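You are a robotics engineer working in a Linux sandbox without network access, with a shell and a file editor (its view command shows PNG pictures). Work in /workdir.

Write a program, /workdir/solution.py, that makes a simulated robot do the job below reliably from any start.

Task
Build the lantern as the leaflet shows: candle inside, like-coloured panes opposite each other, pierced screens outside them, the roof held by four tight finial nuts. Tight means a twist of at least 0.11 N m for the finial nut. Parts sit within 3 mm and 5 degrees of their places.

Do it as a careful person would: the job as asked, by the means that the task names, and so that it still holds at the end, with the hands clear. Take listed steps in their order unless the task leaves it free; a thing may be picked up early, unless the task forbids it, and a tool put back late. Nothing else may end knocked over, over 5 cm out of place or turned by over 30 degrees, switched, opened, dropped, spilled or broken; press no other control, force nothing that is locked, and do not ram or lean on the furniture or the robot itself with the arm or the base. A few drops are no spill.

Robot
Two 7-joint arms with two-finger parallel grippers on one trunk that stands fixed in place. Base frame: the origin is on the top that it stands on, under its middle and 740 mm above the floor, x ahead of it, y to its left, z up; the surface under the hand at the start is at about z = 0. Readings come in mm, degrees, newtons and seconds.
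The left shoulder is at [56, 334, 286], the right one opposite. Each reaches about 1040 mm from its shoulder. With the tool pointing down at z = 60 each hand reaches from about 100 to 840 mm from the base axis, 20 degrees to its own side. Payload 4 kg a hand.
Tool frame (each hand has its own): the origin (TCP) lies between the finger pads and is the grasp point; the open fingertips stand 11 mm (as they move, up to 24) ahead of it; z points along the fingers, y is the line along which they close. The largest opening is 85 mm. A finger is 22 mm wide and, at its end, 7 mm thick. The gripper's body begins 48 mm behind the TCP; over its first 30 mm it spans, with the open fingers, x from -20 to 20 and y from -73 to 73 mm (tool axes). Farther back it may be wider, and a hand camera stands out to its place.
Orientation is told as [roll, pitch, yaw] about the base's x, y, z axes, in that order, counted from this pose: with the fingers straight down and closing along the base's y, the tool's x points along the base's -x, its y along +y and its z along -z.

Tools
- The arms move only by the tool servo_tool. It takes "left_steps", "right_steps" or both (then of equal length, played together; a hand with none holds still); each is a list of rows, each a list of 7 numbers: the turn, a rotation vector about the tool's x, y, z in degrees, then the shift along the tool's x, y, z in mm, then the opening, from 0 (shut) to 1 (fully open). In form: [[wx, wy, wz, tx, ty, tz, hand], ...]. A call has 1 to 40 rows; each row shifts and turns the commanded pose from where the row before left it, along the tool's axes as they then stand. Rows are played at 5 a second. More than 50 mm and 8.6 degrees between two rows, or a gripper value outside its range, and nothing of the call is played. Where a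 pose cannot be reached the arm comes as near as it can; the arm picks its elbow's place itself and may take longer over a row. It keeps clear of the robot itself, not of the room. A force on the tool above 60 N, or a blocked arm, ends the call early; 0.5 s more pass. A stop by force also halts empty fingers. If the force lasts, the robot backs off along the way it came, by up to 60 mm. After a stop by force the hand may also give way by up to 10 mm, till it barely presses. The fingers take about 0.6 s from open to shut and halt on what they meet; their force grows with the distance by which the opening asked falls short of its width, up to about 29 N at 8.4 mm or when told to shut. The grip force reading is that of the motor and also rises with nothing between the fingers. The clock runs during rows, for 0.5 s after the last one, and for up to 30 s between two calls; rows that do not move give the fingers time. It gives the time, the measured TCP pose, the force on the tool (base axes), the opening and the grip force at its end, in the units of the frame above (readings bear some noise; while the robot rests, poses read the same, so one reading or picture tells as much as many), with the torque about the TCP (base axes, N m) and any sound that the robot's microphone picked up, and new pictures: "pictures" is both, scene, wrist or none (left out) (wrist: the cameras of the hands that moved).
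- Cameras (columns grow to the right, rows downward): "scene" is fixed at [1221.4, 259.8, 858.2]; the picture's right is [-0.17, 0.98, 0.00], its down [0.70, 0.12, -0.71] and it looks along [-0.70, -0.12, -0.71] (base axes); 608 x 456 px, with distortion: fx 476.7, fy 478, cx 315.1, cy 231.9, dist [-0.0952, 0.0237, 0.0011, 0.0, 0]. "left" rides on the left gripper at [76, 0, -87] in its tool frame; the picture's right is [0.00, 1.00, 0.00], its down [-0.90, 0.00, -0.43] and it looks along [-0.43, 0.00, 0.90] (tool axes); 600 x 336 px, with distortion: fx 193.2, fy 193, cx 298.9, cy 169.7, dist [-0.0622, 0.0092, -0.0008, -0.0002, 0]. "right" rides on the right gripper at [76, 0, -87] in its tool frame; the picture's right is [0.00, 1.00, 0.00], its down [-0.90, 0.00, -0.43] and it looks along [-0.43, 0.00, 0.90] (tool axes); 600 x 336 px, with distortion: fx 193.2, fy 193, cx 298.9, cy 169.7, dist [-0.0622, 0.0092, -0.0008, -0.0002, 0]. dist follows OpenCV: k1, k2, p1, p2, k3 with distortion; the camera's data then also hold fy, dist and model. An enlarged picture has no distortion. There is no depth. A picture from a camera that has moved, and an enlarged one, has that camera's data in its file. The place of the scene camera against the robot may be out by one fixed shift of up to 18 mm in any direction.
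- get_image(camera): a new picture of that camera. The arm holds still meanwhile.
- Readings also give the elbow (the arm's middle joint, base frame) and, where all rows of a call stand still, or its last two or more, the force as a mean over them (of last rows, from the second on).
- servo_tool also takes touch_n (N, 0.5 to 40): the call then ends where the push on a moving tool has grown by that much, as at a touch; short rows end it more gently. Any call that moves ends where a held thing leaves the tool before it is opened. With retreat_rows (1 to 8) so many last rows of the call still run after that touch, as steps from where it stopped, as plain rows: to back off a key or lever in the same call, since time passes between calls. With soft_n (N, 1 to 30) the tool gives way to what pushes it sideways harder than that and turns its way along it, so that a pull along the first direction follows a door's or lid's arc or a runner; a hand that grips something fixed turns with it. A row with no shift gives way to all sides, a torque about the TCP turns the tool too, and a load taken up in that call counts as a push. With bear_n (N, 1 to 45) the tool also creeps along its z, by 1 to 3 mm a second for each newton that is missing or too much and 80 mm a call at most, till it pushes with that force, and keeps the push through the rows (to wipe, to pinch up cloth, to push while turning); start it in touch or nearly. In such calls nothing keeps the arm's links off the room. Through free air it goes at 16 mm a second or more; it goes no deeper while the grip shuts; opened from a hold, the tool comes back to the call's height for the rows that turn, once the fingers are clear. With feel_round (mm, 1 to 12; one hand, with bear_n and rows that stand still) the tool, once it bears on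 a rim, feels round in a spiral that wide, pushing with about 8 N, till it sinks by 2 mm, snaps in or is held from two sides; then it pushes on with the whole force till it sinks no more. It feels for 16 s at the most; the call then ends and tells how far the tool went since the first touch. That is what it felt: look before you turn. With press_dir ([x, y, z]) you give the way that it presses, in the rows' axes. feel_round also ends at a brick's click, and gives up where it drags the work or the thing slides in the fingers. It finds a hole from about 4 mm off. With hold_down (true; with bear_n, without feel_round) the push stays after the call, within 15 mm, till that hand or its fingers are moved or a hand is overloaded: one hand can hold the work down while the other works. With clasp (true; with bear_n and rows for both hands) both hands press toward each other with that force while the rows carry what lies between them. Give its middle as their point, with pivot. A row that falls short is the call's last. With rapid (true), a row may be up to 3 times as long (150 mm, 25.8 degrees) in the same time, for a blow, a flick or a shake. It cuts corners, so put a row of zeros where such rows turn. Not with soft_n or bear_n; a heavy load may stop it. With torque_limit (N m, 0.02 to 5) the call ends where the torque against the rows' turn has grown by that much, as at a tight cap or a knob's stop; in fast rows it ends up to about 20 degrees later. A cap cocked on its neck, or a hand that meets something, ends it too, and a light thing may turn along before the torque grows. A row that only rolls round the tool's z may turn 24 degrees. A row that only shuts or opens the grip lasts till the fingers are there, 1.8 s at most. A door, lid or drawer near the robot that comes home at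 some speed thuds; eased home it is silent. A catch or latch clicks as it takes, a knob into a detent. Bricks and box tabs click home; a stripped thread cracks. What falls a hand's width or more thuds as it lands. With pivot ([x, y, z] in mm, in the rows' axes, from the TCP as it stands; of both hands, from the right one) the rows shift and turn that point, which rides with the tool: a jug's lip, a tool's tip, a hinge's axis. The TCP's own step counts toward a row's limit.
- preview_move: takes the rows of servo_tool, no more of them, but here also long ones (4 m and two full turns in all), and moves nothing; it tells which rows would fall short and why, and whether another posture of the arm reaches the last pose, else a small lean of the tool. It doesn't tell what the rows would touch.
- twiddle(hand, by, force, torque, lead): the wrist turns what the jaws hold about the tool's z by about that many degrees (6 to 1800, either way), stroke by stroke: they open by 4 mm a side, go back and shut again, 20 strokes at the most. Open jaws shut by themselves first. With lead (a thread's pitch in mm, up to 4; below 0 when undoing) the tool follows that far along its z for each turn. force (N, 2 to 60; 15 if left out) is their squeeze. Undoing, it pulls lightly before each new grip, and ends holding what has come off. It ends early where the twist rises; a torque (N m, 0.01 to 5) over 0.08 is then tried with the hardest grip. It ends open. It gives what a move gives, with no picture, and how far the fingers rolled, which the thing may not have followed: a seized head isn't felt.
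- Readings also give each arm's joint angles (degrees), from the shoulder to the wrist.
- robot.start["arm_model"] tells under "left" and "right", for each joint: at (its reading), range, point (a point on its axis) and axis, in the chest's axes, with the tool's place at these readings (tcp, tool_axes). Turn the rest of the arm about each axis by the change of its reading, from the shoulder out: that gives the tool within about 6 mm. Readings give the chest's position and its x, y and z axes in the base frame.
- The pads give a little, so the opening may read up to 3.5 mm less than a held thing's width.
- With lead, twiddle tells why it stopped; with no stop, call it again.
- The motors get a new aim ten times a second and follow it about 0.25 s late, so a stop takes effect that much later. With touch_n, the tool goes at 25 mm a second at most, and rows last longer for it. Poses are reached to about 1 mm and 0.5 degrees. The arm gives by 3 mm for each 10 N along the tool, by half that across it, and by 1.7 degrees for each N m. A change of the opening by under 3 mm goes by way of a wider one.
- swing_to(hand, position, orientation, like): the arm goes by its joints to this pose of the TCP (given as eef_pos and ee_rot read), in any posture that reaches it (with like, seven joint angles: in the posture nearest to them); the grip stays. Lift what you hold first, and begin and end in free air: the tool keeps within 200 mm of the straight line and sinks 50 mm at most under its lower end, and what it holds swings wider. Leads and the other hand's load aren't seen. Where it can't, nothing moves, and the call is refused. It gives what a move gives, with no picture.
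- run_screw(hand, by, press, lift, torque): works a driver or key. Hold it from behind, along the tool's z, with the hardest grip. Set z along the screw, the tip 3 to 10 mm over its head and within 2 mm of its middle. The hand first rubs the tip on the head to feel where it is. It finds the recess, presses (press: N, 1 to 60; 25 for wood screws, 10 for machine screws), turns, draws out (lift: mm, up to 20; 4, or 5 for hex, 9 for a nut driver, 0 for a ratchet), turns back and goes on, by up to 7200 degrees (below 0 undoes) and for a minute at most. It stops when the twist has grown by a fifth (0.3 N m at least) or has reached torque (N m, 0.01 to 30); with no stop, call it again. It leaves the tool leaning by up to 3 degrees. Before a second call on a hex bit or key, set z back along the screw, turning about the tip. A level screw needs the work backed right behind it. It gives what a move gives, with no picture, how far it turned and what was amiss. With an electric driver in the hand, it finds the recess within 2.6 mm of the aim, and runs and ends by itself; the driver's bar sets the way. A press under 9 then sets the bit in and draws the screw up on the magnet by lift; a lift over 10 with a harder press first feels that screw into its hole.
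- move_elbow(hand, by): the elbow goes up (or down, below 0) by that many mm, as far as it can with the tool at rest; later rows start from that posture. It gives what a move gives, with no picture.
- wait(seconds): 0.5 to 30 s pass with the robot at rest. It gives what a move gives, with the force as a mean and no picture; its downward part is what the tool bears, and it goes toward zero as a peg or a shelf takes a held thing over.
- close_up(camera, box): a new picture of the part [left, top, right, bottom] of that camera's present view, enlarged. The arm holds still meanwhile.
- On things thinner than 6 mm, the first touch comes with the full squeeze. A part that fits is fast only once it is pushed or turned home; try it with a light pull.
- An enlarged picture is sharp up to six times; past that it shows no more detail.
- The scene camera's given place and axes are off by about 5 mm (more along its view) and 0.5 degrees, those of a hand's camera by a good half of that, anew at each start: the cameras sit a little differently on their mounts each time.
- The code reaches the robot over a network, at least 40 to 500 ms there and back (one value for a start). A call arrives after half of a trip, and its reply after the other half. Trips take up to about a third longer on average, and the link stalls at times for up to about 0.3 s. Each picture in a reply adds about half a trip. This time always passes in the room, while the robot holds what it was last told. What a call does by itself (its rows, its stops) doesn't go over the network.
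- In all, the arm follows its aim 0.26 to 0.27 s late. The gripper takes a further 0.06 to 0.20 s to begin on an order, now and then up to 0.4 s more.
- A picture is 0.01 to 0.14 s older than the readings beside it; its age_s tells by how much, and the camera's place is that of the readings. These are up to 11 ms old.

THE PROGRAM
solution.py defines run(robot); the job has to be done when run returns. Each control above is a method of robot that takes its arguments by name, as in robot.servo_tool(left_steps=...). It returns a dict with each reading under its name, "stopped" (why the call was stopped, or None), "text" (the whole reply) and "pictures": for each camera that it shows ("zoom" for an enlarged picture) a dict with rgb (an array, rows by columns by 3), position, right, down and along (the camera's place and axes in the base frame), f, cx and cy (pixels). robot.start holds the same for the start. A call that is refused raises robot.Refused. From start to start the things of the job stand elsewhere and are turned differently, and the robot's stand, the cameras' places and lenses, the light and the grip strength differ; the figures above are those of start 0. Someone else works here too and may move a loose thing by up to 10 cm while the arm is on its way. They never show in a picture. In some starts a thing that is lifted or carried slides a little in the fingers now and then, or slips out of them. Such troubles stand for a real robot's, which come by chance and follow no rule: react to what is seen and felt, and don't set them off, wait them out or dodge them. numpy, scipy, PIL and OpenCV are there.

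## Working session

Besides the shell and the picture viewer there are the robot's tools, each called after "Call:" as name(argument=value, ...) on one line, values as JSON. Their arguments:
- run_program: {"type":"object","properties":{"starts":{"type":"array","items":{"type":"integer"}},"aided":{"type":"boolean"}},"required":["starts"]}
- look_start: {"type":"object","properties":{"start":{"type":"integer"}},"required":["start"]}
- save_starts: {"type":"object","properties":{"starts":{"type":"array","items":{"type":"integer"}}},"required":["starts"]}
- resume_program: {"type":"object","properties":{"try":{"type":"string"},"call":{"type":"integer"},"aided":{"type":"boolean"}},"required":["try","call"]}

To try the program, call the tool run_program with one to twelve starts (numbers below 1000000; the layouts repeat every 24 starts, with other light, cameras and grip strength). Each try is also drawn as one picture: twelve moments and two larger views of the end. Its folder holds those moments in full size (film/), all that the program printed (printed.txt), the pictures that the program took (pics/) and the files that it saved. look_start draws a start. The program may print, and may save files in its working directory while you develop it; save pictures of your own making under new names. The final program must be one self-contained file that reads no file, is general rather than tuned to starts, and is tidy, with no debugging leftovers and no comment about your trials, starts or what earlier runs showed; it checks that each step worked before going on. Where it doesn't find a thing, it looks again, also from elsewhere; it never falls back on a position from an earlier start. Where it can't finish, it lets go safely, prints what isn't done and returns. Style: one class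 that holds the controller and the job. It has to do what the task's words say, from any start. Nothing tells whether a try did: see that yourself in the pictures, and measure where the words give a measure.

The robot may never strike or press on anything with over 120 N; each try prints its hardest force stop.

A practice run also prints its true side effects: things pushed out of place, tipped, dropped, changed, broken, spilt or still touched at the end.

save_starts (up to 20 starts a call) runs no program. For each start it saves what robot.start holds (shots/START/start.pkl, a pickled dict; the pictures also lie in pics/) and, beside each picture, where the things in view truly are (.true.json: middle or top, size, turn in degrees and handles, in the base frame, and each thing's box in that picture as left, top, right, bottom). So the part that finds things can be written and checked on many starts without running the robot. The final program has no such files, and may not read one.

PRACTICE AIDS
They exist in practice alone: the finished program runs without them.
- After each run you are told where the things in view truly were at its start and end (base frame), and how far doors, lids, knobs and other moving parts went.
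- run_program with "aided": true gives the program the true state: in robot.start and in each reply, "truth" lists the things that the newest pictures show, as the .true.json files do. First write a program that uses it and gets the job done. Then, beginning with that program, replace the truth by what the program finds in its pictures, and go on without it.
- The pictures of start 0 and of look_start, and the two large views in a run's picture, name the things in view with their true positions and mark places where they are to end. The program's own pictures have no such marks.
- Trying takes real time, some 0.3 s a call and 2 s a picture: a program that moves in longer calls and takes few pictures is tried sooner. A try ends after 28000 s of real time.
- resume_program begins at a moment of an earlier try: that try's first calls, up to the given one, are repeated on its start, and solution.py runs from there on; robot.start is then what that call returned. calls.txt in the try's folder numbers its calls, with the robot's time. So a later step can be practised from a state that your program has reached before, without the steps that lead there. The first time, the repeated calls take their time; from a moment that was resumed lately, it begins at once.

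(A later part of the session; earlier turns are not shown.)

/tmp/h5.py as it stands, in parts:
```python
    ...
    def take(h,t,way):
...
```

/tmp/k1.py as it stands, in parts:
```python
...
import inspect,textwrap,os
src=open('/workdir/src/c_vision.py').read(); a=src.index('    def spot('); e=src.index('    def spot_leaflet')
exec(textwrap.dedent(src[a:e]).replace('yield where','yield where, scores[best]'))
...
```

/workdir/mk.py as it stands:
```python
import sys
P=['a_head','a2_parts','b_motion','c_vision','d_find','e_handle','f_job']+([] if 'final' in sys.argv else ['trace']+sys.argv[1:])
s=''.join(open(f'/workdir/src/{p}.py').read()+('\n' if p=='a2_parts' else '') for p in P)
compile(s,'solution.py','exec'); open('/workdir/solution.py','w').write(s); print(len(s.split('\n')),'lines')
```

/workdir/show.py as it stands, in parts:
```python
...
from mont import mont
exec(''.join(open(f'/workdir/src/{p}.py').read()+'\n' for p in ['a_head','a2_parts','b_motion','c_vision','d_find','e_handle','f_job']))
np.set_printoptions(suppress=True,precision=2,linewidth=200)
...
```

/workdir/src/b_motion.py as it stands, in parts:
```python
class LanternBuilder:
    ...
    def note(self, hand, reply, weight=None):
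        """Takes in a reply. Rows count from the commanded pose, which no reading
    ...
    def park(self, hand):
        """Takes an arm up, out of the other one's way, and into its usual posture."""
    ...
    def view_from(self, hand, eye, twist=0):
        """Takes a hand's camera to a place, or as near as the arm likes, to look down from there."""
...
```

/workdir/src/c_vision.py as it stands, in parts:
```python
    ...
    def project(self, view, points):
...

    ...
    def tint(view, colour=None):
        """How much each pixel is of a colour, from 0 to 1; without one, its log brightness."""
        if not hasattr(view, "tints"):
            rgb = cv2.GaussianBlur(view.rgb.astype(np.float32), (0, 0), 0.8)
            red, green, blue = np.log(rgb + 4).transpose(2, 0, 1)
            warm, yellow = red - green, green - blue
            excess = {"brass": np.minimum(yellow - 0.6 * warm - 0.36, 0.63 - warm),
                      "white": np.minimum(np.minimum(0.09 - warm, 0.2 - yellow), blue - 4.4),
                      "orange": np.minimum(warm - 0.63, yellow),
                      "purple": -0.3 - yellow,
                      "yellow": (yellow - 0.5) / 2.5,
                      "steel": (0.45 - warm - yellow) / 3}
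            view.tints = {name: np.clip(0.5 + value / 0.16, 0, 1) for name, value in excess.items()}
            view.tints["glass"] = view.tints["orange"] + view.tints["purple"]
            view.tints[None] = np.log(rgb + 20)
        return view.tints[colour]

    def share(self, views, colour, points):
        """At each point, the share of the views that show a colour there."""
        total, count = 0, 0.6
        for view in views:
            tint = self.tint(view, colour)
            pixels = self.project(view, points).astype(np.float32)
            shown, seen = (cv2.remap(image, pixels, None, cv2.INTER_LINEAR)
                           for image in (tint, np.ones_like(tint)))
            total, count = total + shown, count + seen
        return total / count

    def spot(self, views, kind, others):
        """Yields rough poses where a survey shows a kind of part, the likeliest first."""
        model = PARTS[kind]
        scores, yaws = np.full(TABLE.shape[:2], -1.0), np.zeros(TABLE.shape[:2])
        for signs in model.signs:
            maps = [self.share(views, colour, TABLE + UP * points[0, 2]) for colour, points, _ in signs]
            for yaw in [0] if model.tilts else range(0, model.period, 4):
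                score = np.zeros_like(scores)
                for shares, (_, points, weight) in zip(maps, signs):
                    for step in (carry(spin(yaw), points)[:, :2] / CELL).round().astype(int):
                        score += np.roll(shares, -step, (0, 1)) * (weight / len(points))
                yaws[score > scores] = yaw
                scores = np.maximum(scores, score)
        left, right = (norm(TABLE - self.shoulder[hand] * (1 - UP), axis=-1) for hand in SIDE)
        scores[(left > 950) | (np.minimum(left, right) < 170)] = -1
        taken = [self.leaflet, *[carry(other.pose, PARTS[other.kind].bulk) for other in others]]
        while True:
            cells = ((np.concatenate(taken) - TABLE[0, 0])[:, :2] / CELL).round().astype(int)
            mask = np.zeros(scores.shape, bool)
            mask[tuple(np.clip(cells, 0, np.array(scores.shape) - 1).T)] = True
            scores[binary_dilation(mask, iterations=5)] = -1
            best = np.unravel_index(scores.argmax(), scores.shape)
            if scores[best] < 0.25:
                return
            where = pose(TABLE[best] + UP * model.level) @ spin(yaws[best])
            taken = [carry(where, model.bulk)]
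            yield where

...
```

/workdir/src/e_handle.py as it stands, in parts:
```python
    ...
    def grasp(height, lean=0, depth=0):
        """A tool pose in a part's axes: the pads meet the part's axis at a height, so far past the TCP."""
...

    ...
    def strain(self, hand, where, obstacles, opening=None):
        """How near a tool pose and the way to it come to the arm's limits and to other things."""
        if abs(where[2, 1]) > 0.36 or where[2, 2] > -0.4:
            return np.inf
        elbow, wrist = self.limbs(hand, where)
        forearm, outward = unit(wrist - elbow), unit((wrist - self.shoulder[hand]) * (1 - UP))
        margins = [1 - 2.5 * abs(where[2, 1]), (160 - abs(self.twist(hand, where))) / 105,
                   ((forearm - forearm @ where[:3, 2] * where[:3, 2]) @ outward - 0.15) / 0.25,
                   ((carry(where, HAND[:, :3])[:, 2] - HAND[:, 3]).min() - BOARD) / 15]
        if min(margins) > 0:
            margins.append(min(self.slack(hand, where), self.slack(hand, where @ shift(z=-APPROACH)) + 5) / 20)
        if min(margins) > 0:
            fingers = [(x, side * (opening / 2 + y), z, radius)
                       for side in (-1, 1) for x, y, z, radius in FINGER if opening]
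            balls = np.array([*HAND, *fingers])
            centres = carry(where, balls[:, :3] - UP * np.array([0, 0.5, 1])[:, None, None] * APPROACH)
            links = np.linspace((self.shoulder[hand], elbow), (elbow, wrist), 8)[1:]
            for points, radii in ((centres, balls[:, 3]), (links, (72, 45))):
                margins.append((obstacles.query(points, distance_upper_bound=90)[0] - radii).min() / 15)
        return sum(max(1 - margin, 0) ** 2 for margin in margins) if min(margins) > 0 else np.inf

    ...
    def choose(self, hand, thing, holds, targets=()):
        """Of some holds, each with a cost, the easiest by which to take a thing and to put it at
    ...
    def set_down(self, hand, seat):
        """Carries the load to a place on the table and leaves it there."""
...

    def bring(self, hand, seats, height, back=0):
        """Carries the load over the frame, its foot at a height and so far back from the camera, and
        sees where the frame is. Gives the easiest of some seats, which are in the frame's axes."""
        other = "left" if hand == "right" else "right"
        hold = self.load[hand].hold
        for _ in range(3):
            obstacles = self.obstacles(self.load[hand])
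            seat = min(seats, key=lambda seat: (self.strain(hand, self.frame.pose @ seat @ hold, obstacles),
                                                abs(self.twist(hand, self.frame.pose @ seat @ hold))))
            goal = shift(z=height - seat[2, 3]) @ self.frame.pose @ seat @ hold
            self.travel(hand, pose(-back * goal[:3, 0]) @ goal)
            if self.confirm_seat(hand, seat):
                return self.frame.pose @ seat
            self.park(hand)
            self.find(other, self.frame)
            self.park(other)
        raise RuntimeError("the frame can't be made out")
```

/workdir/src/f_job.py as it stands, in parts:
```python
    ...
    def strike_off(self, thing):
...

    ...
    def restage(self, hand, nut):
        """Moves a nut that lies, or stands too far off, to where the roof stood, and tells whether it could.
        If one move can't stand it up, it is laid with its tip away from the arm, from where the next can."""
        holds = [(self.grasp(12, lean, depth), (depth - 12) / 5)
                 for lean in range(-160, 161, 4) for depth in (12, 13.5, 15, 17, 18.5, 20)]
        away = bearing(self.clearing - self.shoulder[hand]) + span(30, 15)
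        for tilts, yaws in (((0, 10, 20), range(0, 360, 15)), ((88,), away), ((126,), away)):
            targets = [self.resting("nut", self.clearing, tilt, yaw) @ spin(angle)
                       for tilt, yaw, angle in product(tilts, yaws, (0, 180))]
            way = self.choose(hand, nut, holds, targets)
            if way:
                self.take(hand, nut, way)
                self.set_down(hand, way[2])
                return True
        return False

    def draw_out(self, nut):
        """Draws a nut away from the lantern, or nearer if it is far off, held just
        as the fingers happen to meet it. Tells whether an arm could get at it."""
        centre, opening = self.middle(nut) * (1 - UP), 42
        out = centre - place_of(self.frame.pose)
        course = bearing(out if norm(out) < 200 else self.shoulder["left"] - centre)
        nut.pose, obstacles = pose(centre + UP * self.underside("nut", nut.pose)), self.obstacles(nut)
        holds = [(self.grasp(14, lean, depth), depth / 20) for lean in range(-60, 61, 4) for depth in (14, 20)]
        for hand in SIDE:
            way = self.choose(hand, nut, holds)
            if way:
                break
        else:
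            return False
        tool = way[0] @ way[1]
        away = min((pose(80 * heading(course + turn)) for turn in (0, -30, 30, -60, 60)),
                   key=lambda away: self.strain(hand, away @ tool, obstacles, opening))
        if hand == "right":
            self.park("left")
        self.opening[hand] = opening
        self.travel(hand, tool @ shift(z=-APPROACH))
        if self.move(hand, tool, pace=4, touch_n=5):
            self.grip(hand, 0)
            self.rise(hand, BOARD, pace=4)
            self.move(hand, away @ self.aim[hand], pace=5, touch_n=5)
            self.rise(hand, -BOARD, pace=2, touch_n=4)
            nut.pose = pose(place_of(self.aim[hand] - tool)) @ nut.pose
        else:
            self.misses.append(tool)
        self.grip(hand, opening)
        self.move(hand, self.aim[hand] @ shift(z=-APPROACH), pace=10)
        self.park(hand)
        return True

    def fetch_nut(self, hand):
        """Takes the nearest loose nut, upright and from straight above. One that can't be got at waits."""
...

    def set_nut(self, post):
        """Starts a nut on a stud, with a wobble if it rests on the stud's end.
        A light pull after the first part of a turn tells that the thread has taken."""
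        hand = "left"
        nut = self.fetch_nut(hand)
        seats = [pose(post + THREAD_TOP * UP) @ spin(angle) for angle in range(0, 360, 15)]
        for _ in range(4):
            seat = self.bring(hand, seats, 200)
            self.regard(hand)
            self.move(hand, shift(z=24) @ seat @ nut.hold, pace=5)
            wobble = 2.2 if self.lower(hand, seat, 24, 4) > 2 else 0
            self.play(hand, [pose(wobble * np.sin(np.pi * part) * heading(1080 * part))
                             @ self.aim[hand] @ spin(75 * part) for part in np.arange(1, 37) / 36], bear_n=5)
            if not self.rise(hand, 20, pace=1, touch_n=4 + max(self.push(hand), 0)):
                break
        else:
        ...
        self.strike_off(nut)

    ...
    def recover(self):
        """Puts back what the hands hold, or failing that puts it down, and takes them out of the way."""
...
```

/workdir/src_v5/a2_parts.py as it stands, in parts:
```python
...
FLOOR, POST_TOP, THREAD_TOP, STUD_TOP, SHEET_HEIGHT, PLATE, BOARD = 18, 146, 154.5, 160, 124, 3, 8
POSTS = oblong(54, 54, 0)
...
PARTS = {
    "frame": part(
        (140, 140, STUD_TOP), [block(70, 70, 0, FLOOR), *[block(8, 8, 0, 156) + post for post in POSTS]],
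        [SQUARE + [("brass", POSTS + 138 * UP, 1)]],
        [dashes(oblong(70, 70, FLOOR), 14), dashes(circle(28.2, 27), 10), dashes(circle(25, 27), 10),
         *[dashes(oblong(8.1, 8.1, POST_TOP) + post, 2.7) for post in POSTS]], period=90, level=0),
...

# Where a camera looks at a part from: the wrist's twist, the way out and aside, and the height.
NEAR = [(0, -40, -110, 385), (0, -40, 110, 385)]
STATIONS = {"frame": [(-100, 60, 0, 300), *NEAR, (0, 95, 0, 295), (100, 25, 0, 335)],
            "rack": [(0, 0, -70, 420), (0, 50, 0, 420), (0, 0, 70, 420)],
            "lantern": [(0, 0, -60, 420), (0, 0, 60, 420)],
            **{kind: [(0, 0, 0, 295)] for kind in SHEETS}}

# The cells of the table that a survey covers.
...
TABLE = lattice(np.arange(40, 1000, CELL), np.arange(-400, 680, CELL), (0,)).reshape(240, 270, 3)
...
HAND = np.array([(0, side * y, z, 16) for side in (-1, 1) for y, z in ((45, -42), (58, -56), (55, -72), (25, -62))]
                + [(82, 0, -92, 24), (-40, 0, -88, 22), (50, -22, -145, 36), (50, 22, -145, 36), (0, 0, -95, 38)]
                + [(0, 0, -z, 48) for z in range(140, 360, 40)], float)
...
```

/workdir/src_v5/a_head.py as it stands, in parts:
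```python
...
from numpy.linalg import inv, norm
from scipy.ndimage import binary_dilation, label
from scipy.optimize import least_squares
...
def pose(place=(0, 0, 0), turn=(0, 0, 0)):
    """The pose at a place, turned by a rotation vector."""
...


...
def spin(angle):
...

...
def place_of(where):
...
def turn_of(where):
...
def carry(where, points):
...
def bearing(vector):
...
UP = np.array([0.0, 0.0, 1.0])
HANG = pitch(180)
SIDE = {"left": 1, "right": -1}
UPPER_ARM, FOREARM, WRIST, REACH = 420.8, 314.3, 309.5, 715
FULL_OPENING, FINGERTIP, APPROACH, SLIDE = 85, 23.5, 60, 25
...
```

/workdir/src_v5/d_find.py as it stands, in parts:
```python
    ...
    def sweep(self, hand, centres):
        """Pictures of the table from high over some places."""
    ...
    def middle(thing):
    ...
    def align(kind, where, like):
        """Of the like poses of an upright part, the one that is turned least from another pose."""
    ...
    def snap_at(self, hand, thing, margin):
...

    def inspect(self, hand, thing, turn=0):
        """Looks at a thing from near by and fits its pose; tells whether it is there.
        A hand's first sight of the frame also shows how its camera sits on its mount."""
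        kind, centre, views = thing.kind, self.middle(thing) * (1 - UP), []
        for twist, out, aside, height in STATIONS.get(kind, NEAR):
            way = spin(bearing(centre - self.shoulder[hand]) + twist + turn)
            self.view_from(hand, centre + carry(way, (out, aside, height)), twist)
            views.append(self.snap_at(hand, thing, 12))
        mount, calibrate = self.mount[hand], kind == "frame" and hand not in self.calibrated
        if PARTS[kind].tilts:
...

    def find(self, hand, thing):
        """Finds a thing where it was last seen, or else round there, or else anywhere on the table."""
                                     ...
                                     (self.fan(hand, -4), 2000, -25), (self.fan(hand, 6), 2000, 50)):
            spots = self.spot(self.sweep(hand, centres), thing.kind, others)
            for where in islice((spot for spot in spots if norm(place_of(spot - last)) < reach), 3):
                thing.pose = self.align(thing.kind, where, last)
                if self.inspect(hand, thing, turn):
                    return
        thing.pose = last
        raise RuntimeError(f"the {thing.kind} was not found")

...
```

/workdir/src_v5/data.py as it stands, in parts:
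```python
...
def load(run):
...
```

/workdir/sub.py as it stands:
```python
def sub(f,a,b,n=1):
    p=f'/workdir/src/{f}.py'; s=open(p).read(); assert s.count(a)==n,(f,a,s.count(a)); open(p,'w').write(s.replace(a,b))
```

```bash
cd /workdir; for s in 0 14 21; do echo "== $s"; grep -n "STEP\|inspect\|choose\|^nut\|^drop" runs/028_start$s/out.txt | cut -c1-170 | sed -n 9,42p; done; grep -n -B3 "could not get" runs/028_start0/out.txt | head -8 | cut -c1-420;  grep -n -B3 "could not get" runs/028_start21/out.txt | head -8 | cut -c1-420
```

```text
== 0
79:  inspect left nut True [557.1 141.    0. ] y0.0 t0.0
80:  choose nut ('take tw-48 lean0 hold', '[ 0.  0. 24.] y180.0 t180.0', False) 0.1s
96:STEP dropped [ 39.4  85.7 195. ]
97:STEP set_nut [] # 85 cpu 21
102:  inspect left nut False [557.4 141.2   0. ] y90.0 t0.0
103:STEP sweep ['left'] # 89 cpu 23
108:STEP sweep ['left'] # 97 cpu 25
122:  inspect left nut False [876. 672.   8.] y90.0 t0.0
127:  inspect left nut False [ 244. -300.    8.] y90.0 t0.0
132:  inspect left nut False [280. 672.   8.] y90.0 t0.0
133:STEP sweep ['left'] # 127 cpu 37
147:  inspect left nut False [956. 540.   8.] y90.0 t0.0
152:  inspect left nut False [892. 576.   8.] y90.0 t0.0
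157:  inspect left nut True [299.4 211.3   0. ] y0.0 t0.0
158:  choose nut None 0.1s
159:STEP restage ['left'] # 157 cpu 49
160:  choose nut None 7.3s
161:  choose nut None 6.8s
162:  choose nut None 8.5s
163:STEP draw_out # 157 [39.  87.5 15. ] 0.0
164:  choose nut None 2.0s
165:  choose nut ('take tw43 lean40 hold', '[-12.9   0.   29.3] y180.0 t140.0', False) 3.1s
168:nut 1: the right arm could not get to [251. 229. 256.]
171:STEP set_nut [] # 161 cpu 78
176:  inspect left nut True [299.7 210.9   0. ] y0.0 t0.0
177:  choose nut None 0.1s
178:STEP restage ['left'] # 165 cpu 81
179:  choose nut None 7.0s
180:  choose nut None 7.4s
181:  choose nut None 6.9s
182:STEP draw_out # 165 [38.8 87.2 15. ] 0.0
183:  choose nut None 2.1s
184:  choose nut ('take tw43 lean40 hold', '[-12.9   0.   29.3] y180.0 t140.0', False) 3.1s
187:nut 1: the right arm could not get to [251. 229. 255.]
== 14
79:  inspect left nut True [649.6  69.4   8. ] y0.0 t0.0
80:  choose nut ('take tw35 lean0 hold', '[ 0.  0. 24.] y180.0 t180.0', False) 0.1s
95:STEP dropped [-89.2 -54.5 195. ]
96:STEP set_nut [] # 84 cpu 22
101:  inspect left nut False [650.   68.5   8. ] y180.0 t0.0
102:STEP sweep ['left'] # 88 cpu 25
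107:STEP sweep ['left'] # 96 cpu 26
121:  inspect left nut False [304.  36.   8.] y180.0 t0.0
126:  inspect left nut False [868. 668.   8.] y180.0 t0.0
127:STEP sweep ['left'] # 122 cpu 35
141:  inspect left nut False [888. 568.   8.] y180.0 t0.0
146:  inspect left nut False [944. 552.   8.] y180.0 t0.0
151:  inspect left nut False [788. 632.   8.] y180.0 t0.0
152:nut 1: the nut was not found
155:STEP set_nut [] # 154 cpu 46
160:  inspect left nut False [650.   68.5   8. ] y180.0 t0.0
161:STEP sweep ['left'] # 158 cpu 49
166:STEP sweep ['left'] # 166 cpu 51
180:  inspect left nut False [872. 668.   8.] y180.0 t0.0
185:  inspect left nut False [304.  36.   8.] y180.0 t0.0
190:  inspect left nut False [812. 676.   8.] y180.0 t0.0
191:STEP sweep ['left'] # 196 cpu 62
205:  inspect left nut False [940. 556.   8.] y180.0 t0.0
210:  inspect left nut False [884. 568.   8.] y180.0 t0.0
215:  inspect left nut False [788. 632.   8.] y180.0 t0.0
216:nut 1: the nut was not found
219:STEP set_nut [] # 228 cpu 71
224:  inspect left nut False [650.   68.5   8. ] y180.0 t0.0
225:STEP sweep ['left'] # 232 cpu 75
230:STEP sweep ['left'] # 240 cpu 76
244:  inspect left nut False [304.  36.   8.] y180.0 t0.0
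249:  inspect left nut False [868. 668.   8.] y180.0 t0.0
254:  inspect left nut False [812. 676.   8.] y180.0 t0.0
255:STEP sweep ['left'] # 270 cpu 85
== 21
79:  inspect left nut True [700.7 243.2   8. ] y0.0 t0.0
80:  choose nut ('take tw-51 lean0 hold', '[ 0.  0. 24.] y180.0 t180.0', False) 0.1s
95:STEP dropped [ 60.2  94.4 195. ]
96:STEP set_nut [] # 84 cpu 22
101:  inspect left nut False [701.3 243.1   8. ] y110.0 t0.0
102:STEP sweep ['left'] # 88 cpu 24
107:STEP sweep ['left'] # 96 cpu 26
121:  inspect left nut True [514.3 146.5   0. ] y0.0 t0.0
122:  choose nut None 0.1s
123:STEP restage ['left'] # 118 cpu 32
124:  choose nut ('take tw74 lean24 hold', '[-7.5  0.  28.9] y180.0 t156.0', 'put [572. 232.   8.] y180.0 t0.0 tw18 lean24') 12.4s
151:  inspect left nut True [572.4 231.3   8. ] y0.0 t0.0
152:  choose nut ('take tw-48 lean0 hold', '[ 0.  0. 24.] y180.0 t180.0', False) 0.1s
180:  inspect left nut True [696.7  49.    0. ] y0.0 t0.0
181:  choose nut ('take tw41 lean0 hold', '[ 0.  0. 24.] y180.0 t180.0', False) 0.2s
199:STEP dropped [-95.5 -47.9 195. ]
200:STEP set_nut [] # 174 cpu 55
205:  inspect left nut False [697.4  49.2   0. ] y-170.0 t0.0
206:STEP sweep ['left'] # 178 cpu 56
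211:STEP sweep ['left'] # 186 cpu 58
225:  inspect left nut False [412. -40.   8.] y-170.0 t0.0
230:  inspect left nut False [272. 672.   8.] y-170.0 t0.0
233:nut 2: the left arm could not get to [ 329. -261.  295.]
238:STEP set_nut [] # 218 cpu 68
240:nut 2: the left arm could not get to [ 120. -263.  298.]
243:STEP set_nut [] # 221 cpu 69
245:nut 2: the left arm could not get to [ 120. -263.  298.]
248:STEP set_nut [] # 224 cpu 70
250:nut 2: the left arm could not get to [ 120. -263.  298.]
253:STEP set_nut [] # 227 cpu 71
255:nut 2: the left arm could not get to [ 120. -263.  298.]
258:STEP set_nut [] # 230 cpu 72
260:nut 2: the left arm could not get to [ 120. -263.  298.]
165-  choose nut ('take tw43 lean40 hold', '[-12.9   0.   29.3] y180.0 t140.0', False) 3.1s
166-   #158 319s servo l [440.2, 399.7, 375.7] [0.1, -0.1, -179.8] o 85.0 F [-0.2, 0.5, 1.1] J [ 7 10 22 83 -4 88 15] 
167-   #159 325s servo r [259.2, 176.9, 263.8] [11.2, -35.2, -39.7] o 42.5 F [0.0, 0.2, 1.1] J [ 66  49 -49  66  63 104  35] right hand out of reach, approached as far as the arm can: row 23 (row 23: the arm would meet the other arm; short by 28.0 mm and 2.0 degrees)
168:nut 1: the right arm could not get to [251. 229. 256.]
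--
184-  choose nut ('take tw43 lean40 hold', '[-12.9   0.   29.3] y180.0 t140.0', False) 3.1s
185-   #166 371s servo l [440.1, 400.1, 375.7] [0.0, 0.1, -179.9] o 85.0 F [-0.2, -0.6, -0.4] J [ 7 10 22 84 -4 87 15] 
186-   #167 377s servo r [258.1, 177.2, 266.2] [11.6, -35.1, -39.8] o 42.5 F [-0.7, 0.4, 0.1] J [ 65  49 -51  66  64 105  34] right hand out of reach, approached as far as the arm can: row 23 (row 23: the arm would meet the other arm; short by 27.0 mm and 2.0 degrees)
230-  inspect left nut False [272. 672.   8.] y-170.0 t0.0
231-   #213 418s servo l [134.2, -215.5, 297.6] [0.0, 0.1, 97.5] o 85.5 F [-0.5, 0.0, 0.0] J [ 71  36 -23  60  14  86  -8] 
232-   #215 421s servo l [317.0, -267.7, 311.0] [-3.6, 6.9, 111.3] o 85.5 F [-32.6, 18.7, -16.0] J [ 63  47 -16  37  16  91  -4] 
233:nut 2: the left arm could not get to [ 329. -261.  295.]
234-   #216 427s servo l [424.8, 408.6, 386.1] [-3.3, -5.2, -176.7] o 85.5 F [0.7, 0.3, 0.3] J [-3 11  8 79  2 94  8] 
235:the left arm could not get to [440. 400. 376.]
--
237-   #218 430s servo r [339.7, -370.4, 375.9] [0.0, -0.2, -179.8] o 85.1 F [0.2, -0.8, 0.7] J [-21  -4 -12  98  -1  86  10] 
```

View /workdir/runs/028_start9/film.png

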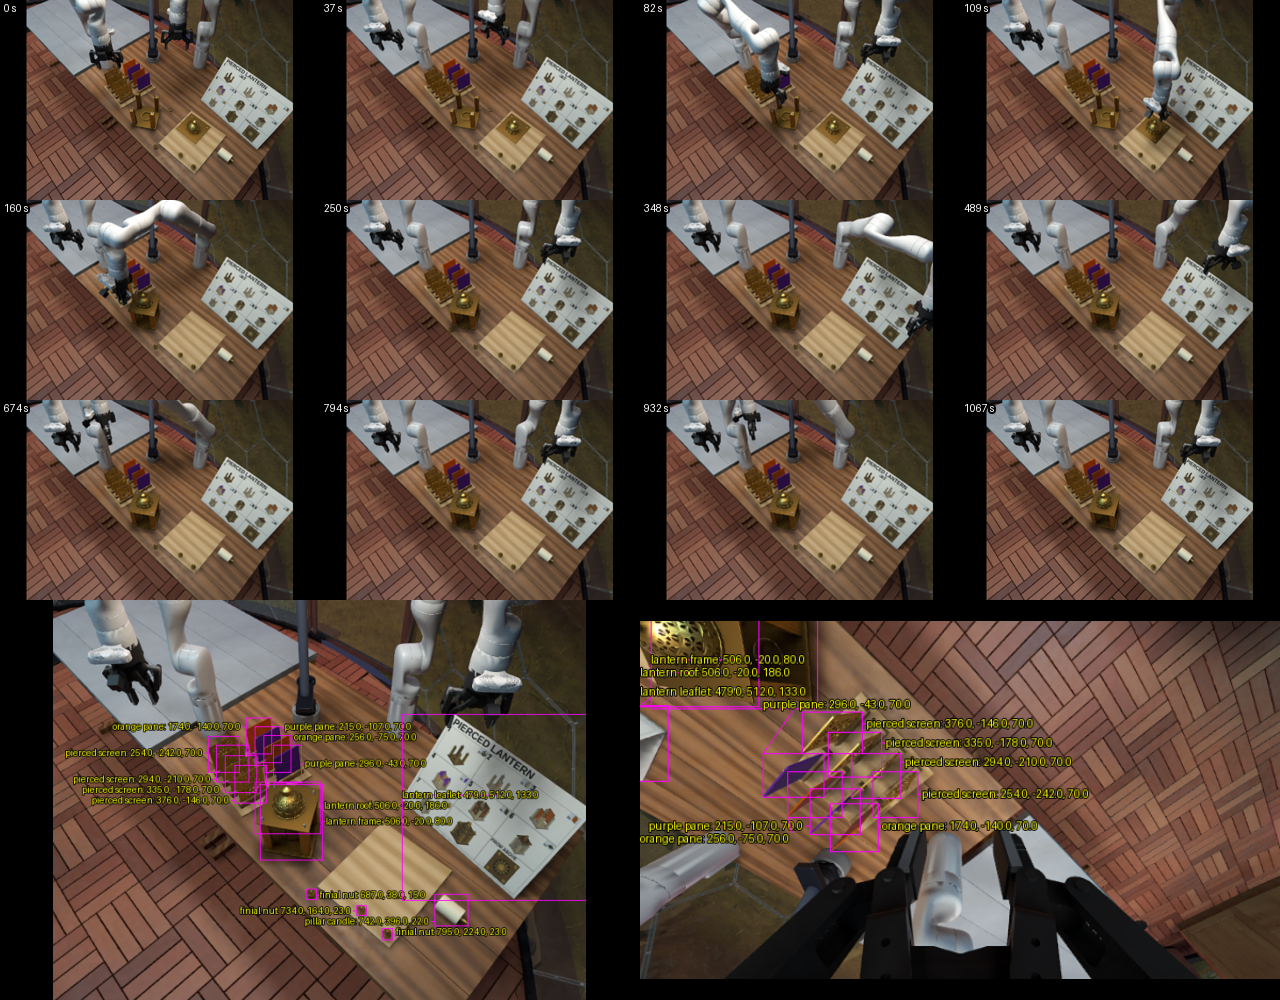

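```bash
cd /workdir; sed -n 128,147p runs/028_start9/out.txt | cut -c1-330; sed -n 284,300p runs/028_start3/out.txt | cut -c1-250;  grep -n -A16 "STEP draw_out # 36" runs/028_start3/out.txt | cut -c1-250
```

```text
STEP draw_out # 119 [-65.1 -94.5  15. ] 0.0
  choose nut None 4.0s
  choose nut ('take tw-47 lean28 hold', '[-9.4  0.  31.7] y180.0 t152.0', False) 3.8s
   #120 250s servo l [440.9, 399.8, 376.7] [0.1, 0.3, 179.9] o 85.4 F [0.0, -0.3, -0.4] J [16 10 33 84 -6 88 17] 
   #121 254s servo r [619.3, -119.9, 257.1] [-6.9, -23.7, 155.3] o 42.4 F [0.9, 0.3, -0.3] J [  8  58 -11  28 -11 108 -44] 
   #122 255s move_ r [619.3, -119.9, 257.2] [-6.9, -23.6, 155.4] o 42.4 F [-0.6, -0.7, -0.3] J [  8  58 -11  28 -11 108 -44] right hand out of reach, approached as far as the arm can: row 1
   #123 257s servo r [618.9, -122.2, 83.3] [0.0, -28.1, 149.9] o 42.4 F [0.1, -1.4, 0.4] J [  9  70  -9  35 -10  96 -43] 
   #124 261s servo r [594.1, -108.1, 30.9] [0.1, -28.1, 149.9] o 42.4 F [0.1, -0.7, -0.6] J [ 10  69  -9  46 -11  86 -42] 
   #125 262s servo r [594.3, -108.1, 31.1] [0.1, -28.1, 149.9] o 21.4 F [0.8, -0.4, 0.2] J [ 10  69  -9  46 -11  86 -42] 
   #126 264s servo r [595.2, -108.1, 39.2] [0.0, -28.0, 149.9] o 21.4 F [0.3, -0.4, -1.5] J [ 10  69  -9  46 -11  86 -42] 
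   #127 268s servo r [573.5, -183.9, 38.9] [0.0, -28.0, 149.9] o 21.4 F [-0.6, -0.3, -0.3] J [  3  64  -9  58  -9  81 -35] 
   #128 270s servo r [573.5, -184.0, 31.1] [0.0, -28.1, 149.9] o 21.4 F [-0.5, -0.6, -0.8] J [  3  64  -9  58  -9  80 -35] 
   #129 272s servo r [573.5, -184.0, 31.2] [0.0, -28.1, 149.9] o 42.1 F [-0.1, 0.1, -0.2] J [  3  64  -9  58  -9  80 -35] heard: thud, thud, thud, thud
   #130 274s servo r [597.4, -198.4, 84.2] [0.0, -28.0, 149.9] o 42.1 F [0.3, 0.6, 0.1] J [  2  64  -8  49  -9  90 -36] 
   #131 278s servo r [340.4, -368.9, 376.3] [0.2, -0.1, -179.9] o 42.1 F [-0.8, 0.3, -0.3] J [-20  -4 -11  97   0  86   9] 
   #132 282s servo l [416.2, -166.6, 297.5] [0.2, 0.0, 125.7] o 85.4 F [-0.4, -0.1, 0.2] J [57 45  9 41 -7 94  3] 
   #134 285s servo l [552.8, -28.9, 298.6] [0.1, 0.1, 143.7] o 85.4 F [-0.1, -0.2, 0.9] J [40 45 12 41 -8 94  4] 
     match #133 nut 0.43 [ 570.7 -158.7   27.5] y158.2 t126.0
     match #135 nut 0.20 [ 570.7 -158.7   27.5] y158.2 t126.0
  inspect left nut False [ 565.2 -179.7   -0.6] y0.0 t0.0
STEP draw_out # 245 [-39.5  83.9  15. ] 0.0
  choose nut None 2.8s
  choose nut ('take tw29 lean40 hold', '[-12.9   0.   29.3] y180.0 t140.0', False) 2.7s
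   #246 515s servo l [440.4, 400.0, 374.5] [0.1, -0.2, 180.0] o 85.2 F [0.3, 0.9, -0.5] J [ 1 10 14 83 -2 87 13] 
   #247 520s servo r [402.4, 69.3, 249.8] [10.2, -39.0, -76.2] o 42.3 F [-0.6, -0.8, -0.4] J [ 55  52 -30  54  50 109  30] 
   #248 522s move_ r [402.5, 69.3, 250.9] [10.2, -39.0, -76.2] o 42.3 F [-0.5, -0.5, 0.3] J [ 63  49  -9  55  37 103  37] right hand out of reach, approached as far as the arm can: row 1
   #249 524s servo r [405.9, 71.4, 75.6] [0.2, -40.1, -60.3] o 42.3 F [0.0, 0.7, 0.3] J [ 62  61 -11  64  39  86  37] 
   #250 528s servo r [424.9, 40.6, 31.3] [0.2, -40.1, -60.3] o 42.3 F [0.0, 0.6, 0.6] J [ 59  63 -10  70  41  79  34] 
   #251 529s servo r [424.8, 40.9, 32.2] [0.2, -40.1, -60.3] o 21.2 F [0.7, 0.6, -0.7] J [ 59  63 -10  70  41  79  34] 
   #252 531s servo r [423.7, 40.8, 39.7] [0.2, -40.1, -60.3] o 21.2 F [0.4, 0.7, 0.7] J [ 59  62 -10  70  41  79  35] 
   #253 535s servo r [361.7, 88.5, 40.2] [0.2, -40.1, -60.3] o 21.2 F [-0.1, 0.2, -0.8] J [ 66  65 -11  64  38  85  32] 
   #254 536s servo r [361.4, 89.2, 33.6] [0.2, -40.0, -60.3] o 21.2 F [-0.2, -0.9, -0.7] J [ 66  65 -11  64  38  85  31] 
   #255 538s servo r [361.4, 89.2, 33.5] [0.2, -40.1, -60.3] o 42.2 F [0.3, 0.2, 0.1] J [ 66  65 -11  64  38  85  31] 
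   #256 540s servo r [340.5, 123.1, 77.6] [0.2, -40.0, -60.3] o 42.2 F [-0.4, 0.0, -0.6] J [ 69  65 -12  55  36  93  34] 
   #257 546s servo r [340.1, -371.1, 376.4] [0.0, 0.2, -179.8] o 42.2 F [-0.1, -0.1, 0.3] J [14 -5 20 98  2 86  6] 
   #258 549s servo l [224.0, 82.9, 301.6] [0.0, 0.2, 123.7] o 85.2 F [-0.1, 0.5, -0.1] J [ 34   0 -22 108   0  72   0] 
   #260 552s servo l [333.2, 215.6, 299.6] [0.0, 0.1, 157.7] o 85.2 F [0.3, -0.4, -0.8] J [ 17   0  -5 108   0  72   0] 
433:STEP draw_out # 364 [ 38.5 -90.1  15. ] 0.0
434-  choose nut None 4.0s
435-  choose nut ('take tw-58 lean40 hold', '[-12.9   0.   29.3] y180.0 t140.0', False) 4.4s
436-   #365 790s servo l [439.1, 400.8, 375.8] [0.0, -0.1, -180.0] o 85.2 F [0.7, -0.2, 0.4] J [ 8 10 24 84 -4 88 15] 
437-   #366 793s servo r [604.0, -136.1, 256.5] [-9.0, -39.1, 134.2] o 42.2 F [0.0, 0.4, 0.2] J [  8  53  17  47 -46 105 -46] 
438-   #367 794s move_ r [603.9, -136.2, 256.8] [-9.0, -39.0, 134.2] o 42.2 F [0.1, 0.2, 0.3] J [  8  53  17  47 -46 105 -46] right hand out of reach, approached as far as the arm can: row 1
439-   #368 796s servo r [603.1, -137.6, 72.6] [0.1, -40.0, 120.1] o 42.2 F [-0.4, 0.0, -0.6] J [  9  64  18  59 -49  88 -42] 
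440-   #369 799s servo r [583.9, -103.0, 29.0] [0.2, -40.0, 120.1] o 42.2 F [0.4, -0.4, 0.1] J [ 12  66  17  64 -51  81 -40] 
441-   #370 801s servo r [584.0, -103.0, 29.3] [0.2, -40.0, 120.1] o 21.6 F [0.2, -0.1, 0.0] J [ 12  66  17  64 -51  81 -40] 
442-   #371 802s servo r [583.8, -103.6, 36.7] [0.1, -39.9, 120.1] o 21.6 F [-0.1, -0.9, -0.9] J [ 13  65  18  64 -51  82 -40] 
443-   #372 806s servo r [613.0, -179.8, 36.2] [0.2, -40.0, 120.1] o 21.6 F [0.6, 0.6, 0.1] J [  5  68  19  56 -48  89 -39] 
444-   #373 808s servo r [612.6, -179.2, 28.1] [0.1, -40.0, 120.1] o 21.6 F [0.2, 0.7, -0.6] J [  5  69  18  56 -48  88 -38] 
445-   #374 810s servo r [612.6, -179.2, 28.1] [0.1, -40.0, 120.1] o 42.3 F [0.4, 0.5, 0.4] J [  5  69  18  56 -48  88 -38] heard: thud, thud
446-   #375 812s servo r [633.0, -213.4, 75.6] [0.2, -40.0, 120.1] o 42.1 F [-0.5, -0.9, -0.6] J [  2  68  19  47 -47  96 -42] 
447-   #376 816s servo r [339.0, -369.7, 376.6] [-0.1, 0.1, 179.9] o 42.1 F [-0.1, 0.4, 0.6] J [ 2 -5 10 98  1 86  7] 
448-   #377 820s servo l [453.6, -161.7, 297.3] [0.0, -0.3, 128.8] o 85.2 F [0.0, -0.5, 0.2] J [52 50  1 32 -1 99  0] 
449-   #379 822s servo l [585.6, -19.2, 299.1] [-0.1, 0.3, 146.4] o 85.2 F [-0.7, -0.4, 0.2] J [34 49  4 32 -3 98  1] 
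```

```bash
cd /workdir; python3 - <<'E'
from sub import sub
p='/workdir/src/f_job.py'; s=open(p).read()
a=s.index('    def draw_out('); e=s.index('    def set_nut(')
s=s[:a]+'''    def fetch_nut(self):
        """Takes the nearest loose nut with the left hand, upright and from straight
        above. One that neither hand can get at waits till the others are gone."""
        nuts = [thing for thing in self.things if thing.kind == "nut"]
        for nut in sorted(nuts, key=lambda nut: norm(place_of(nut.pose) - self.shoulder["left"])):
            for _ in range(5):
                self.find("left", nut)
                way = self.choose("left", nut, [(self.grasp(24), 0)])
                if way:
                    self.take("left", nut, way)
                    return nut
                if not any(self.restage(hand, nut) for hand in SIDE):
                    break
        raise RuntimeError("no nut can be taken")

'''+s[e:]
open(p,'w').write(s)
sub('f_job','''        hand = "left"
        nut = self.fetch_nut(hand)
''','''        hand, nut = "left", self.fetch_nut()
''')
sub('f_job','''            if way:
                self.take(hand, nut, way)
                self.set_down(hand, way[2])
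                return True
''','''            if way:
                if hand == "right":
                    self.park("left")
                self.take(hand, nut, way)
                self.set_down(hand, way[2])
                if hand == "right":
                    self.park("right")
                return True
''')
sub('f_job','"""Moves a nut that lies, or stands too far off, to where the roof stood, and tells whether it could.','"""Moves a nut that lies, or stands awkwardly, to where the roof stood, and tells whether it could.')
sub('a2_parts','''            "lantern": [(0, 0, -60, 420), (0, 0, 60, 420)],
''','''            "lantern": [(0, 0, -60, 420), (0, 0, 60, 420)],
            "nut": [(0, 0, -110, 385), (0, 0, 110, 385)],
''')
sub('a2_parts','''SIDE = {"left": 1, "right": -1}''' if 0 else '''# Where a camera looks''','''# Where a camera looks''')
sub('a_head','''SIDE = {"left": 1, "right": -1}
''','''SIDE, OTHER = {"left": 1, "right": -1}, {"left": "right", "right": "left"}
''')
sub('e_handle','''        other = "left" if hand == "right" else "right"
        hold = self.load[hand].hold
''','''        hold = self.load[hand].hold
''')
sub('e_handle','''            self.find(other, self.frame)
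            self.park(other)
''','''            self.find(OTHER[hand], self.frame)
            self.park(OTHER[hand])
''')
sub('e_handle','''                   ((carry(where, HAND[:, :3])[:, 2] - HAND[:, 3]).min() - BOARD) / 15]
''','''                   ((carry(where, HAND[:, :3])[:, 2] - HAND[:, 3]).min() - BOARD) / 15,
                   (norm((wrist - self.shoulder[OTHER[hand]])[:2]) - 220) / 20]
''')
sub('c_vision','''            view.tints[None] = np.log(rgb + 20)
''','''            view.tints["any"], view.tints[None] = np.ones_like(warm), np.log(rgb + 20)
''')
sub('c_vision','''            tint = self.tint(view, colour)
            pixels = self.project(view, points).astype(np.float32)
            shown, seen = (cv2.remap(image, pixels, None, cv2.INTER_LINEAR)
                           for image in (tint, np.ones_like(tint)))
''','''            pixels = self.project(view, points).astype(np.float32)
            shown, seen = (cv2.remap(self.tint(view, name), pixels, None, cv2.INTER_LINEAR) for name in (colour, "any"))
''')
sub('c_vision','''        scores[(left > 950) | (np.minimum(left, right) < 170)] = -1
''','''        covered = binary_erosion(self.share(views, "any", TABLE + 17 * UP) > 0.5, iterations=7)
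        scores[~covered | (left > 950) | (np.minimum(left, right) < 170)] = -1
''')
sub('a_head','import binary_dilation, label','import binary_dilation, binary_erosion, label')
sub('d_find','''    def inspect(self, hand, thing, turn=0):
        """Looks at a thing from near by and fits its pose; tells whether it is there.
        A hand's first sight of the frame also shows how its camera sits on its mount."""
        kind, centre, views = thing.kind, self.middle(thing) * (1 - UP), []
        for twist, out, aside, height in STATIONS.get(kind, NEAR):
            way = spin(bearing(centre - self.shoulder[hand]) + twist + turn)
            self.view_from(hand, centre + carry(way, (out, aside, height)), twist)
            views.append(self.snap_at(hand, thing, 12))
''','''    def stations(self, hand, thing, turn):
        """Where a camera is to look at a thing from, each place with the wrist's twist.
        They are turned round the thing, and farther if something would hide a nut."""
        centre, obstacles = self.middle(thing), self.obstacles(thing)

        def plan(extra):
            for twist, *offset in STATIONS.get(thing.kind, NEAR):
                twist = np.clip(twist + turn + extra, -115, 115)
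                yield centre * (1 - UP) + carry(spin(bearing(centre - self.shoulder[hand]) + twist), offset), twist

        def room(extra):
            sights = np.linspace(centre, [eye for eye, _ in plan(extra)], 30)[2:]
            return min(obstacles.query(sights)[0].min(), 18)

        return plan(max(sorted(range(-105, 106, 15), key=abs), key=room) if thing.kind == "nut" else 0)

    def inspect(self, hand, thing, turn=0):
        """Looks at a thing from near by and fits its pose; tells whether it is there.
        A hand's first sight of the frame also shows how its camera sits on its mount."""
        kind, centre, views = thing.kind, self.middle(thing) * (1 - UP), []
        for eye, twist in self.stations(hand, thing, turn):
            self.view_from(hand, eye, twist)
            views.append(self.snap_at(hand, thing, 12))
''')
sub('d_find','''            spots = self.spot(self.sweep(hand, centres), thing.kind, others)
            for where in islice((spot for spot in spots if norm(place_of(spot - last)) < reach), 3):
                thing.pose = self.align(thing.kind, where, last)
                if self.inspect(hand, thing, turn):
                    return
        thing.pose = last
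''','''            spots = (spot for spot in self.spot(self.sweep(hand, centres), thing.kind, others)
                     if norm(place_of(spot - last)) < reach and norm(place_of(spot - self.aim[OTHER[hand]])[:2]) > 250)
            for where in islice(spots, 3):
                thing.pose = self.align(thing.kind, where, last)
                if self.inspect(hand, thing, turn):
                    return
        thing.pose = last
''')
E
grep -n "cKDTree\|def obstacles" src/*.py; time python3 /tmp/k1.py | cut -c1-130
```

```text
src/a_head.py:15:from scipy.spatial import cKDTree
src/e_handle.py:9:    def obstacles(self, but):
src/e_handle.py:11:        return cKDTree(np.concatenate([*points, self.leaflet]))
start48 | ra 0.94 0.45 | fr 1.56 1.25 | ro 0.83 0.32 | ca 0.60 0.34[(732, 316), (248, 352)] | nu 0.83 0.41
start49 | ra 0.93 0.52 | fr 1.56 1.27 | ro 0.82 0.28 | ca 0.71 0.29[(720, 392), (696, 504)] | nu 0.77 0.43
start50 | ra 0.92 0.44 | fr 1.45 1.27 | ro 0.84 0.31 | ca 0.84 0.33[(688, 412), (676, 532)] | nu 0.87 0.38
start51 | ra 0.96 0.57 | fr 1.56 1.26 | ro 0.83 0.32 | ca 0.78 0.41[(740, 432), (248, 380)] | nu 0.88 0.35
start52 | ra 0.96 0.51 | fr 1.56 1.23 | ro 0.78 0.31 | ca 0.56 0.47[(740, 392), (616, 576)] | nu 0.86 0.46
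start53 | ra 0.90 0.49 | fr 1.60 1.25 | ro 0.87 | ca 0.74 0.44[(560, 416), (604, 596)] | nu 0.86 0.33
start54 | ra 0.92 0.51 | fr 1.51 1.30 | ro 0.83 0.31 | ca 0.82 0.33[(748, 364), (780, 396)] | nu 0.83 0.45
start55 | ra 0.97 0.57 | fr 1.54 1.20 | ro 0.85 0.28 | ca 0.77 0.30[(696, 444), (664, 556)] | nu 0.84 0.34
start56 | ra 0.93 0.55 | fr 1.60 1.23 | ro 0.85 0.33 | ca 0.78 0.39[(716, 432), (624, 584)] | nu 0.81 0.34
start57 | ra 0.91 0.50 | fr 1.57 1.24 | ro 0.83 0.32 | ca 0.73 0.31[(744, 388), (580, 452)] | nu 0.83 0.38
start58 | ra 0.93 0.55 | fr 1.57 1.23 | ro 0.82 0.31 | ca 0.72 0.33[(716, 360), (652, 508)] | nu 0.83 0.37
start59 | ra 0.95 0.60 | fr 1.49 1.20 | ro 0.78 | ca 0.74 0.26[(684, 300), (692, 536)] | nu 0.79 0.37
start60 | ra 0.94 0.57 | fr 1.52 1.21 | ro 0.84 0.32 | ca 0.76 0.32[(692, 476), (660, 524)] | nu 0.83 0.33
start61 | ra 0.94 0.49 | fr 1.51 1.30 | ro 0.83 0.28 | ca 0.68 0.32[(692, 416), (248, 352)] | nu 0.81 0.35
start62 | ra 0.96 0.49 | fr 1.45 1.20 | ro 0.79 0.31 | ca 0.68 0.30[(732, 428), (652, 548)] | nu 0.80 0.36
start63 | ra 0.93 0.53 | fr 1.58 1.27 | ro 0.85 0.31 | ca 0.63 0.31[(724, 420), (584, 464)] | nu 0.83 0.37
start64 | ra 0.90 0.54 | fr 1.52 1.24 | ro 0.83 0.30 | ca 0.54 0.47[(684, 332), (236, 380)] | nu 0.85 0.36
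start65 | ra 0.92 0.52 | fr 1.50 1.25 | ro 0.83 0.31 | ca 0.58 0.27[(696, 328), (684, 548)] | nu 0.87 0.37
start66 | ra 0.95 0.57 | fr 1.62 1.24 | ro 0.80 0.30 | ca 0.36 0.31[(676, 356), (244, 344)] | nu 0.84 0.38
start67 | ra 0.95 0.58 | fr 1.57 1.29 | ro 0.82 0.36 | ca 0.72 0.47[(724, 292), (612, 560)] | nu 0.85 0.34
start68 | ra 0.95 0.55 | fr 1.58 1.30 | ro 0.79 0.34 | ca 0.54 0.35[(784, 352), (660, 492)] | nu 0.75 0.35
start69 | ra 0.90 0.51 | fr 1.47 1.22 | ro 0.82 0.30 | ca 0.69 0.30[(624, 360), (620, 320)] | nu 0.81 0.36
start70 | ra 0.91 0.52 | fr 1.56 1.26 | ro 0.83 0.30 | ca 0.68 0.38[(772, 388), (652, 532)] | nu 0.84 0.42
start71 | ra 0.93 0.52 | fr 1.60 1.34 | ro 0.82 0.33 | ca 0.57 0.32[(712, 388), (660, 532)] | nu 0.83 0.40
real	0m59.132s
user	0m58.449s
sys	0m0.632s
```

```bash
cd /workdir; python3 - <<'E'
from sub import sub
sub('d_find','''                thing.pose = self.align(thing.kind, where, last)
                if self.inspect(hand, thing, turn):
                    return
        thing.pose = last
''','''                guess = SimpleNamespace(kind=thing.kind, pose=self.align(thing.kind, where, last))
                if self.inspect(hand, guess, turn):
                    thing.pose, thing.views = guess.pose, guess.views
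                    return
''')
E
cat > src/x_hem.py <<'E'
class _Exp(_Dev):
    def build(s):
        S = list(super().steps())
        s.rng = np.random.default_rng(int(abs(s.robot.start['left_eef_pos'][0]) * 100 + s.robot.start['pictures']['left']['f'] * 1000))
        def go(f, n):
            for _ in range(n):
                try: f(); return True
                except RuntimeError as e: print('ERR', e); s.recover()
        for _, f in S[:11]:
            if not go(f, 4): return
        for i, post in enumerate(POSTS[[0, 2, 1, 3]]):
            if not go(partial(s.drop, post), 3): return
            n = s.robot.n; others = [t for t in s.things if t.kind == 'nut' and t is not s.nut]
            for t in others: t.kind = 'nut2'
            ok = go(partial(s.set_nut, post), 2)
            for t in others: t.kind = 'nut'
            print('RESULT', i, ok, n, s.robot.n, s.k, carry(inv(s.frame.pose), s.middle(s.nut)), file=_OUT)
            if not ok: s.strike_off(s.nut)
            else: go(partial(s.tighten, post), 2)
    def drop(s, post):
        hand = 'left'; nut = s.nut = s.fetch_nut()
        seats = [pose(post + THREAD_TOP * UP) @ spin(angle) for angle in range(0, 360, 15)]
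        def follow(hand, path):
            d = np.array([np.abs(carry(inv(s.frame.pose), place_of(p))[:2]).max() for p in path]); lim = s.rng.uniform(60, 130)
            k = int(np.argmax(d < lim)) if (d < lim).any() else len(path) - 1
            steps = [inv(a) @ b for a, b in zip(path, path[1:])]
            rows = [[*turn_of(t).tolist(), *place_of(t).tolist(), 0.0 if i < k - 2 else 0.45] for i, t in enumerate(steps)]
            s.note(hand, s.robot.servo_tool(left_steps=rows)); s.load[hand] = None; s.k = (k, len(path), round(lim)); raise KeyError
        s.follow = follow
        try: s.bring(hand, seats, 200)
        except KeyError: pass
        finally: del s.follow
        s.opening[hand] = 38; s.note(hand, s.robot.wait(seconds=2.0)); s.park(hand)
        print('STEP dropped', s.k)
PARTS['nut2'] = PARTS['nut']
E
python3 mk.py x_hem
```

```text
1315 lines
```

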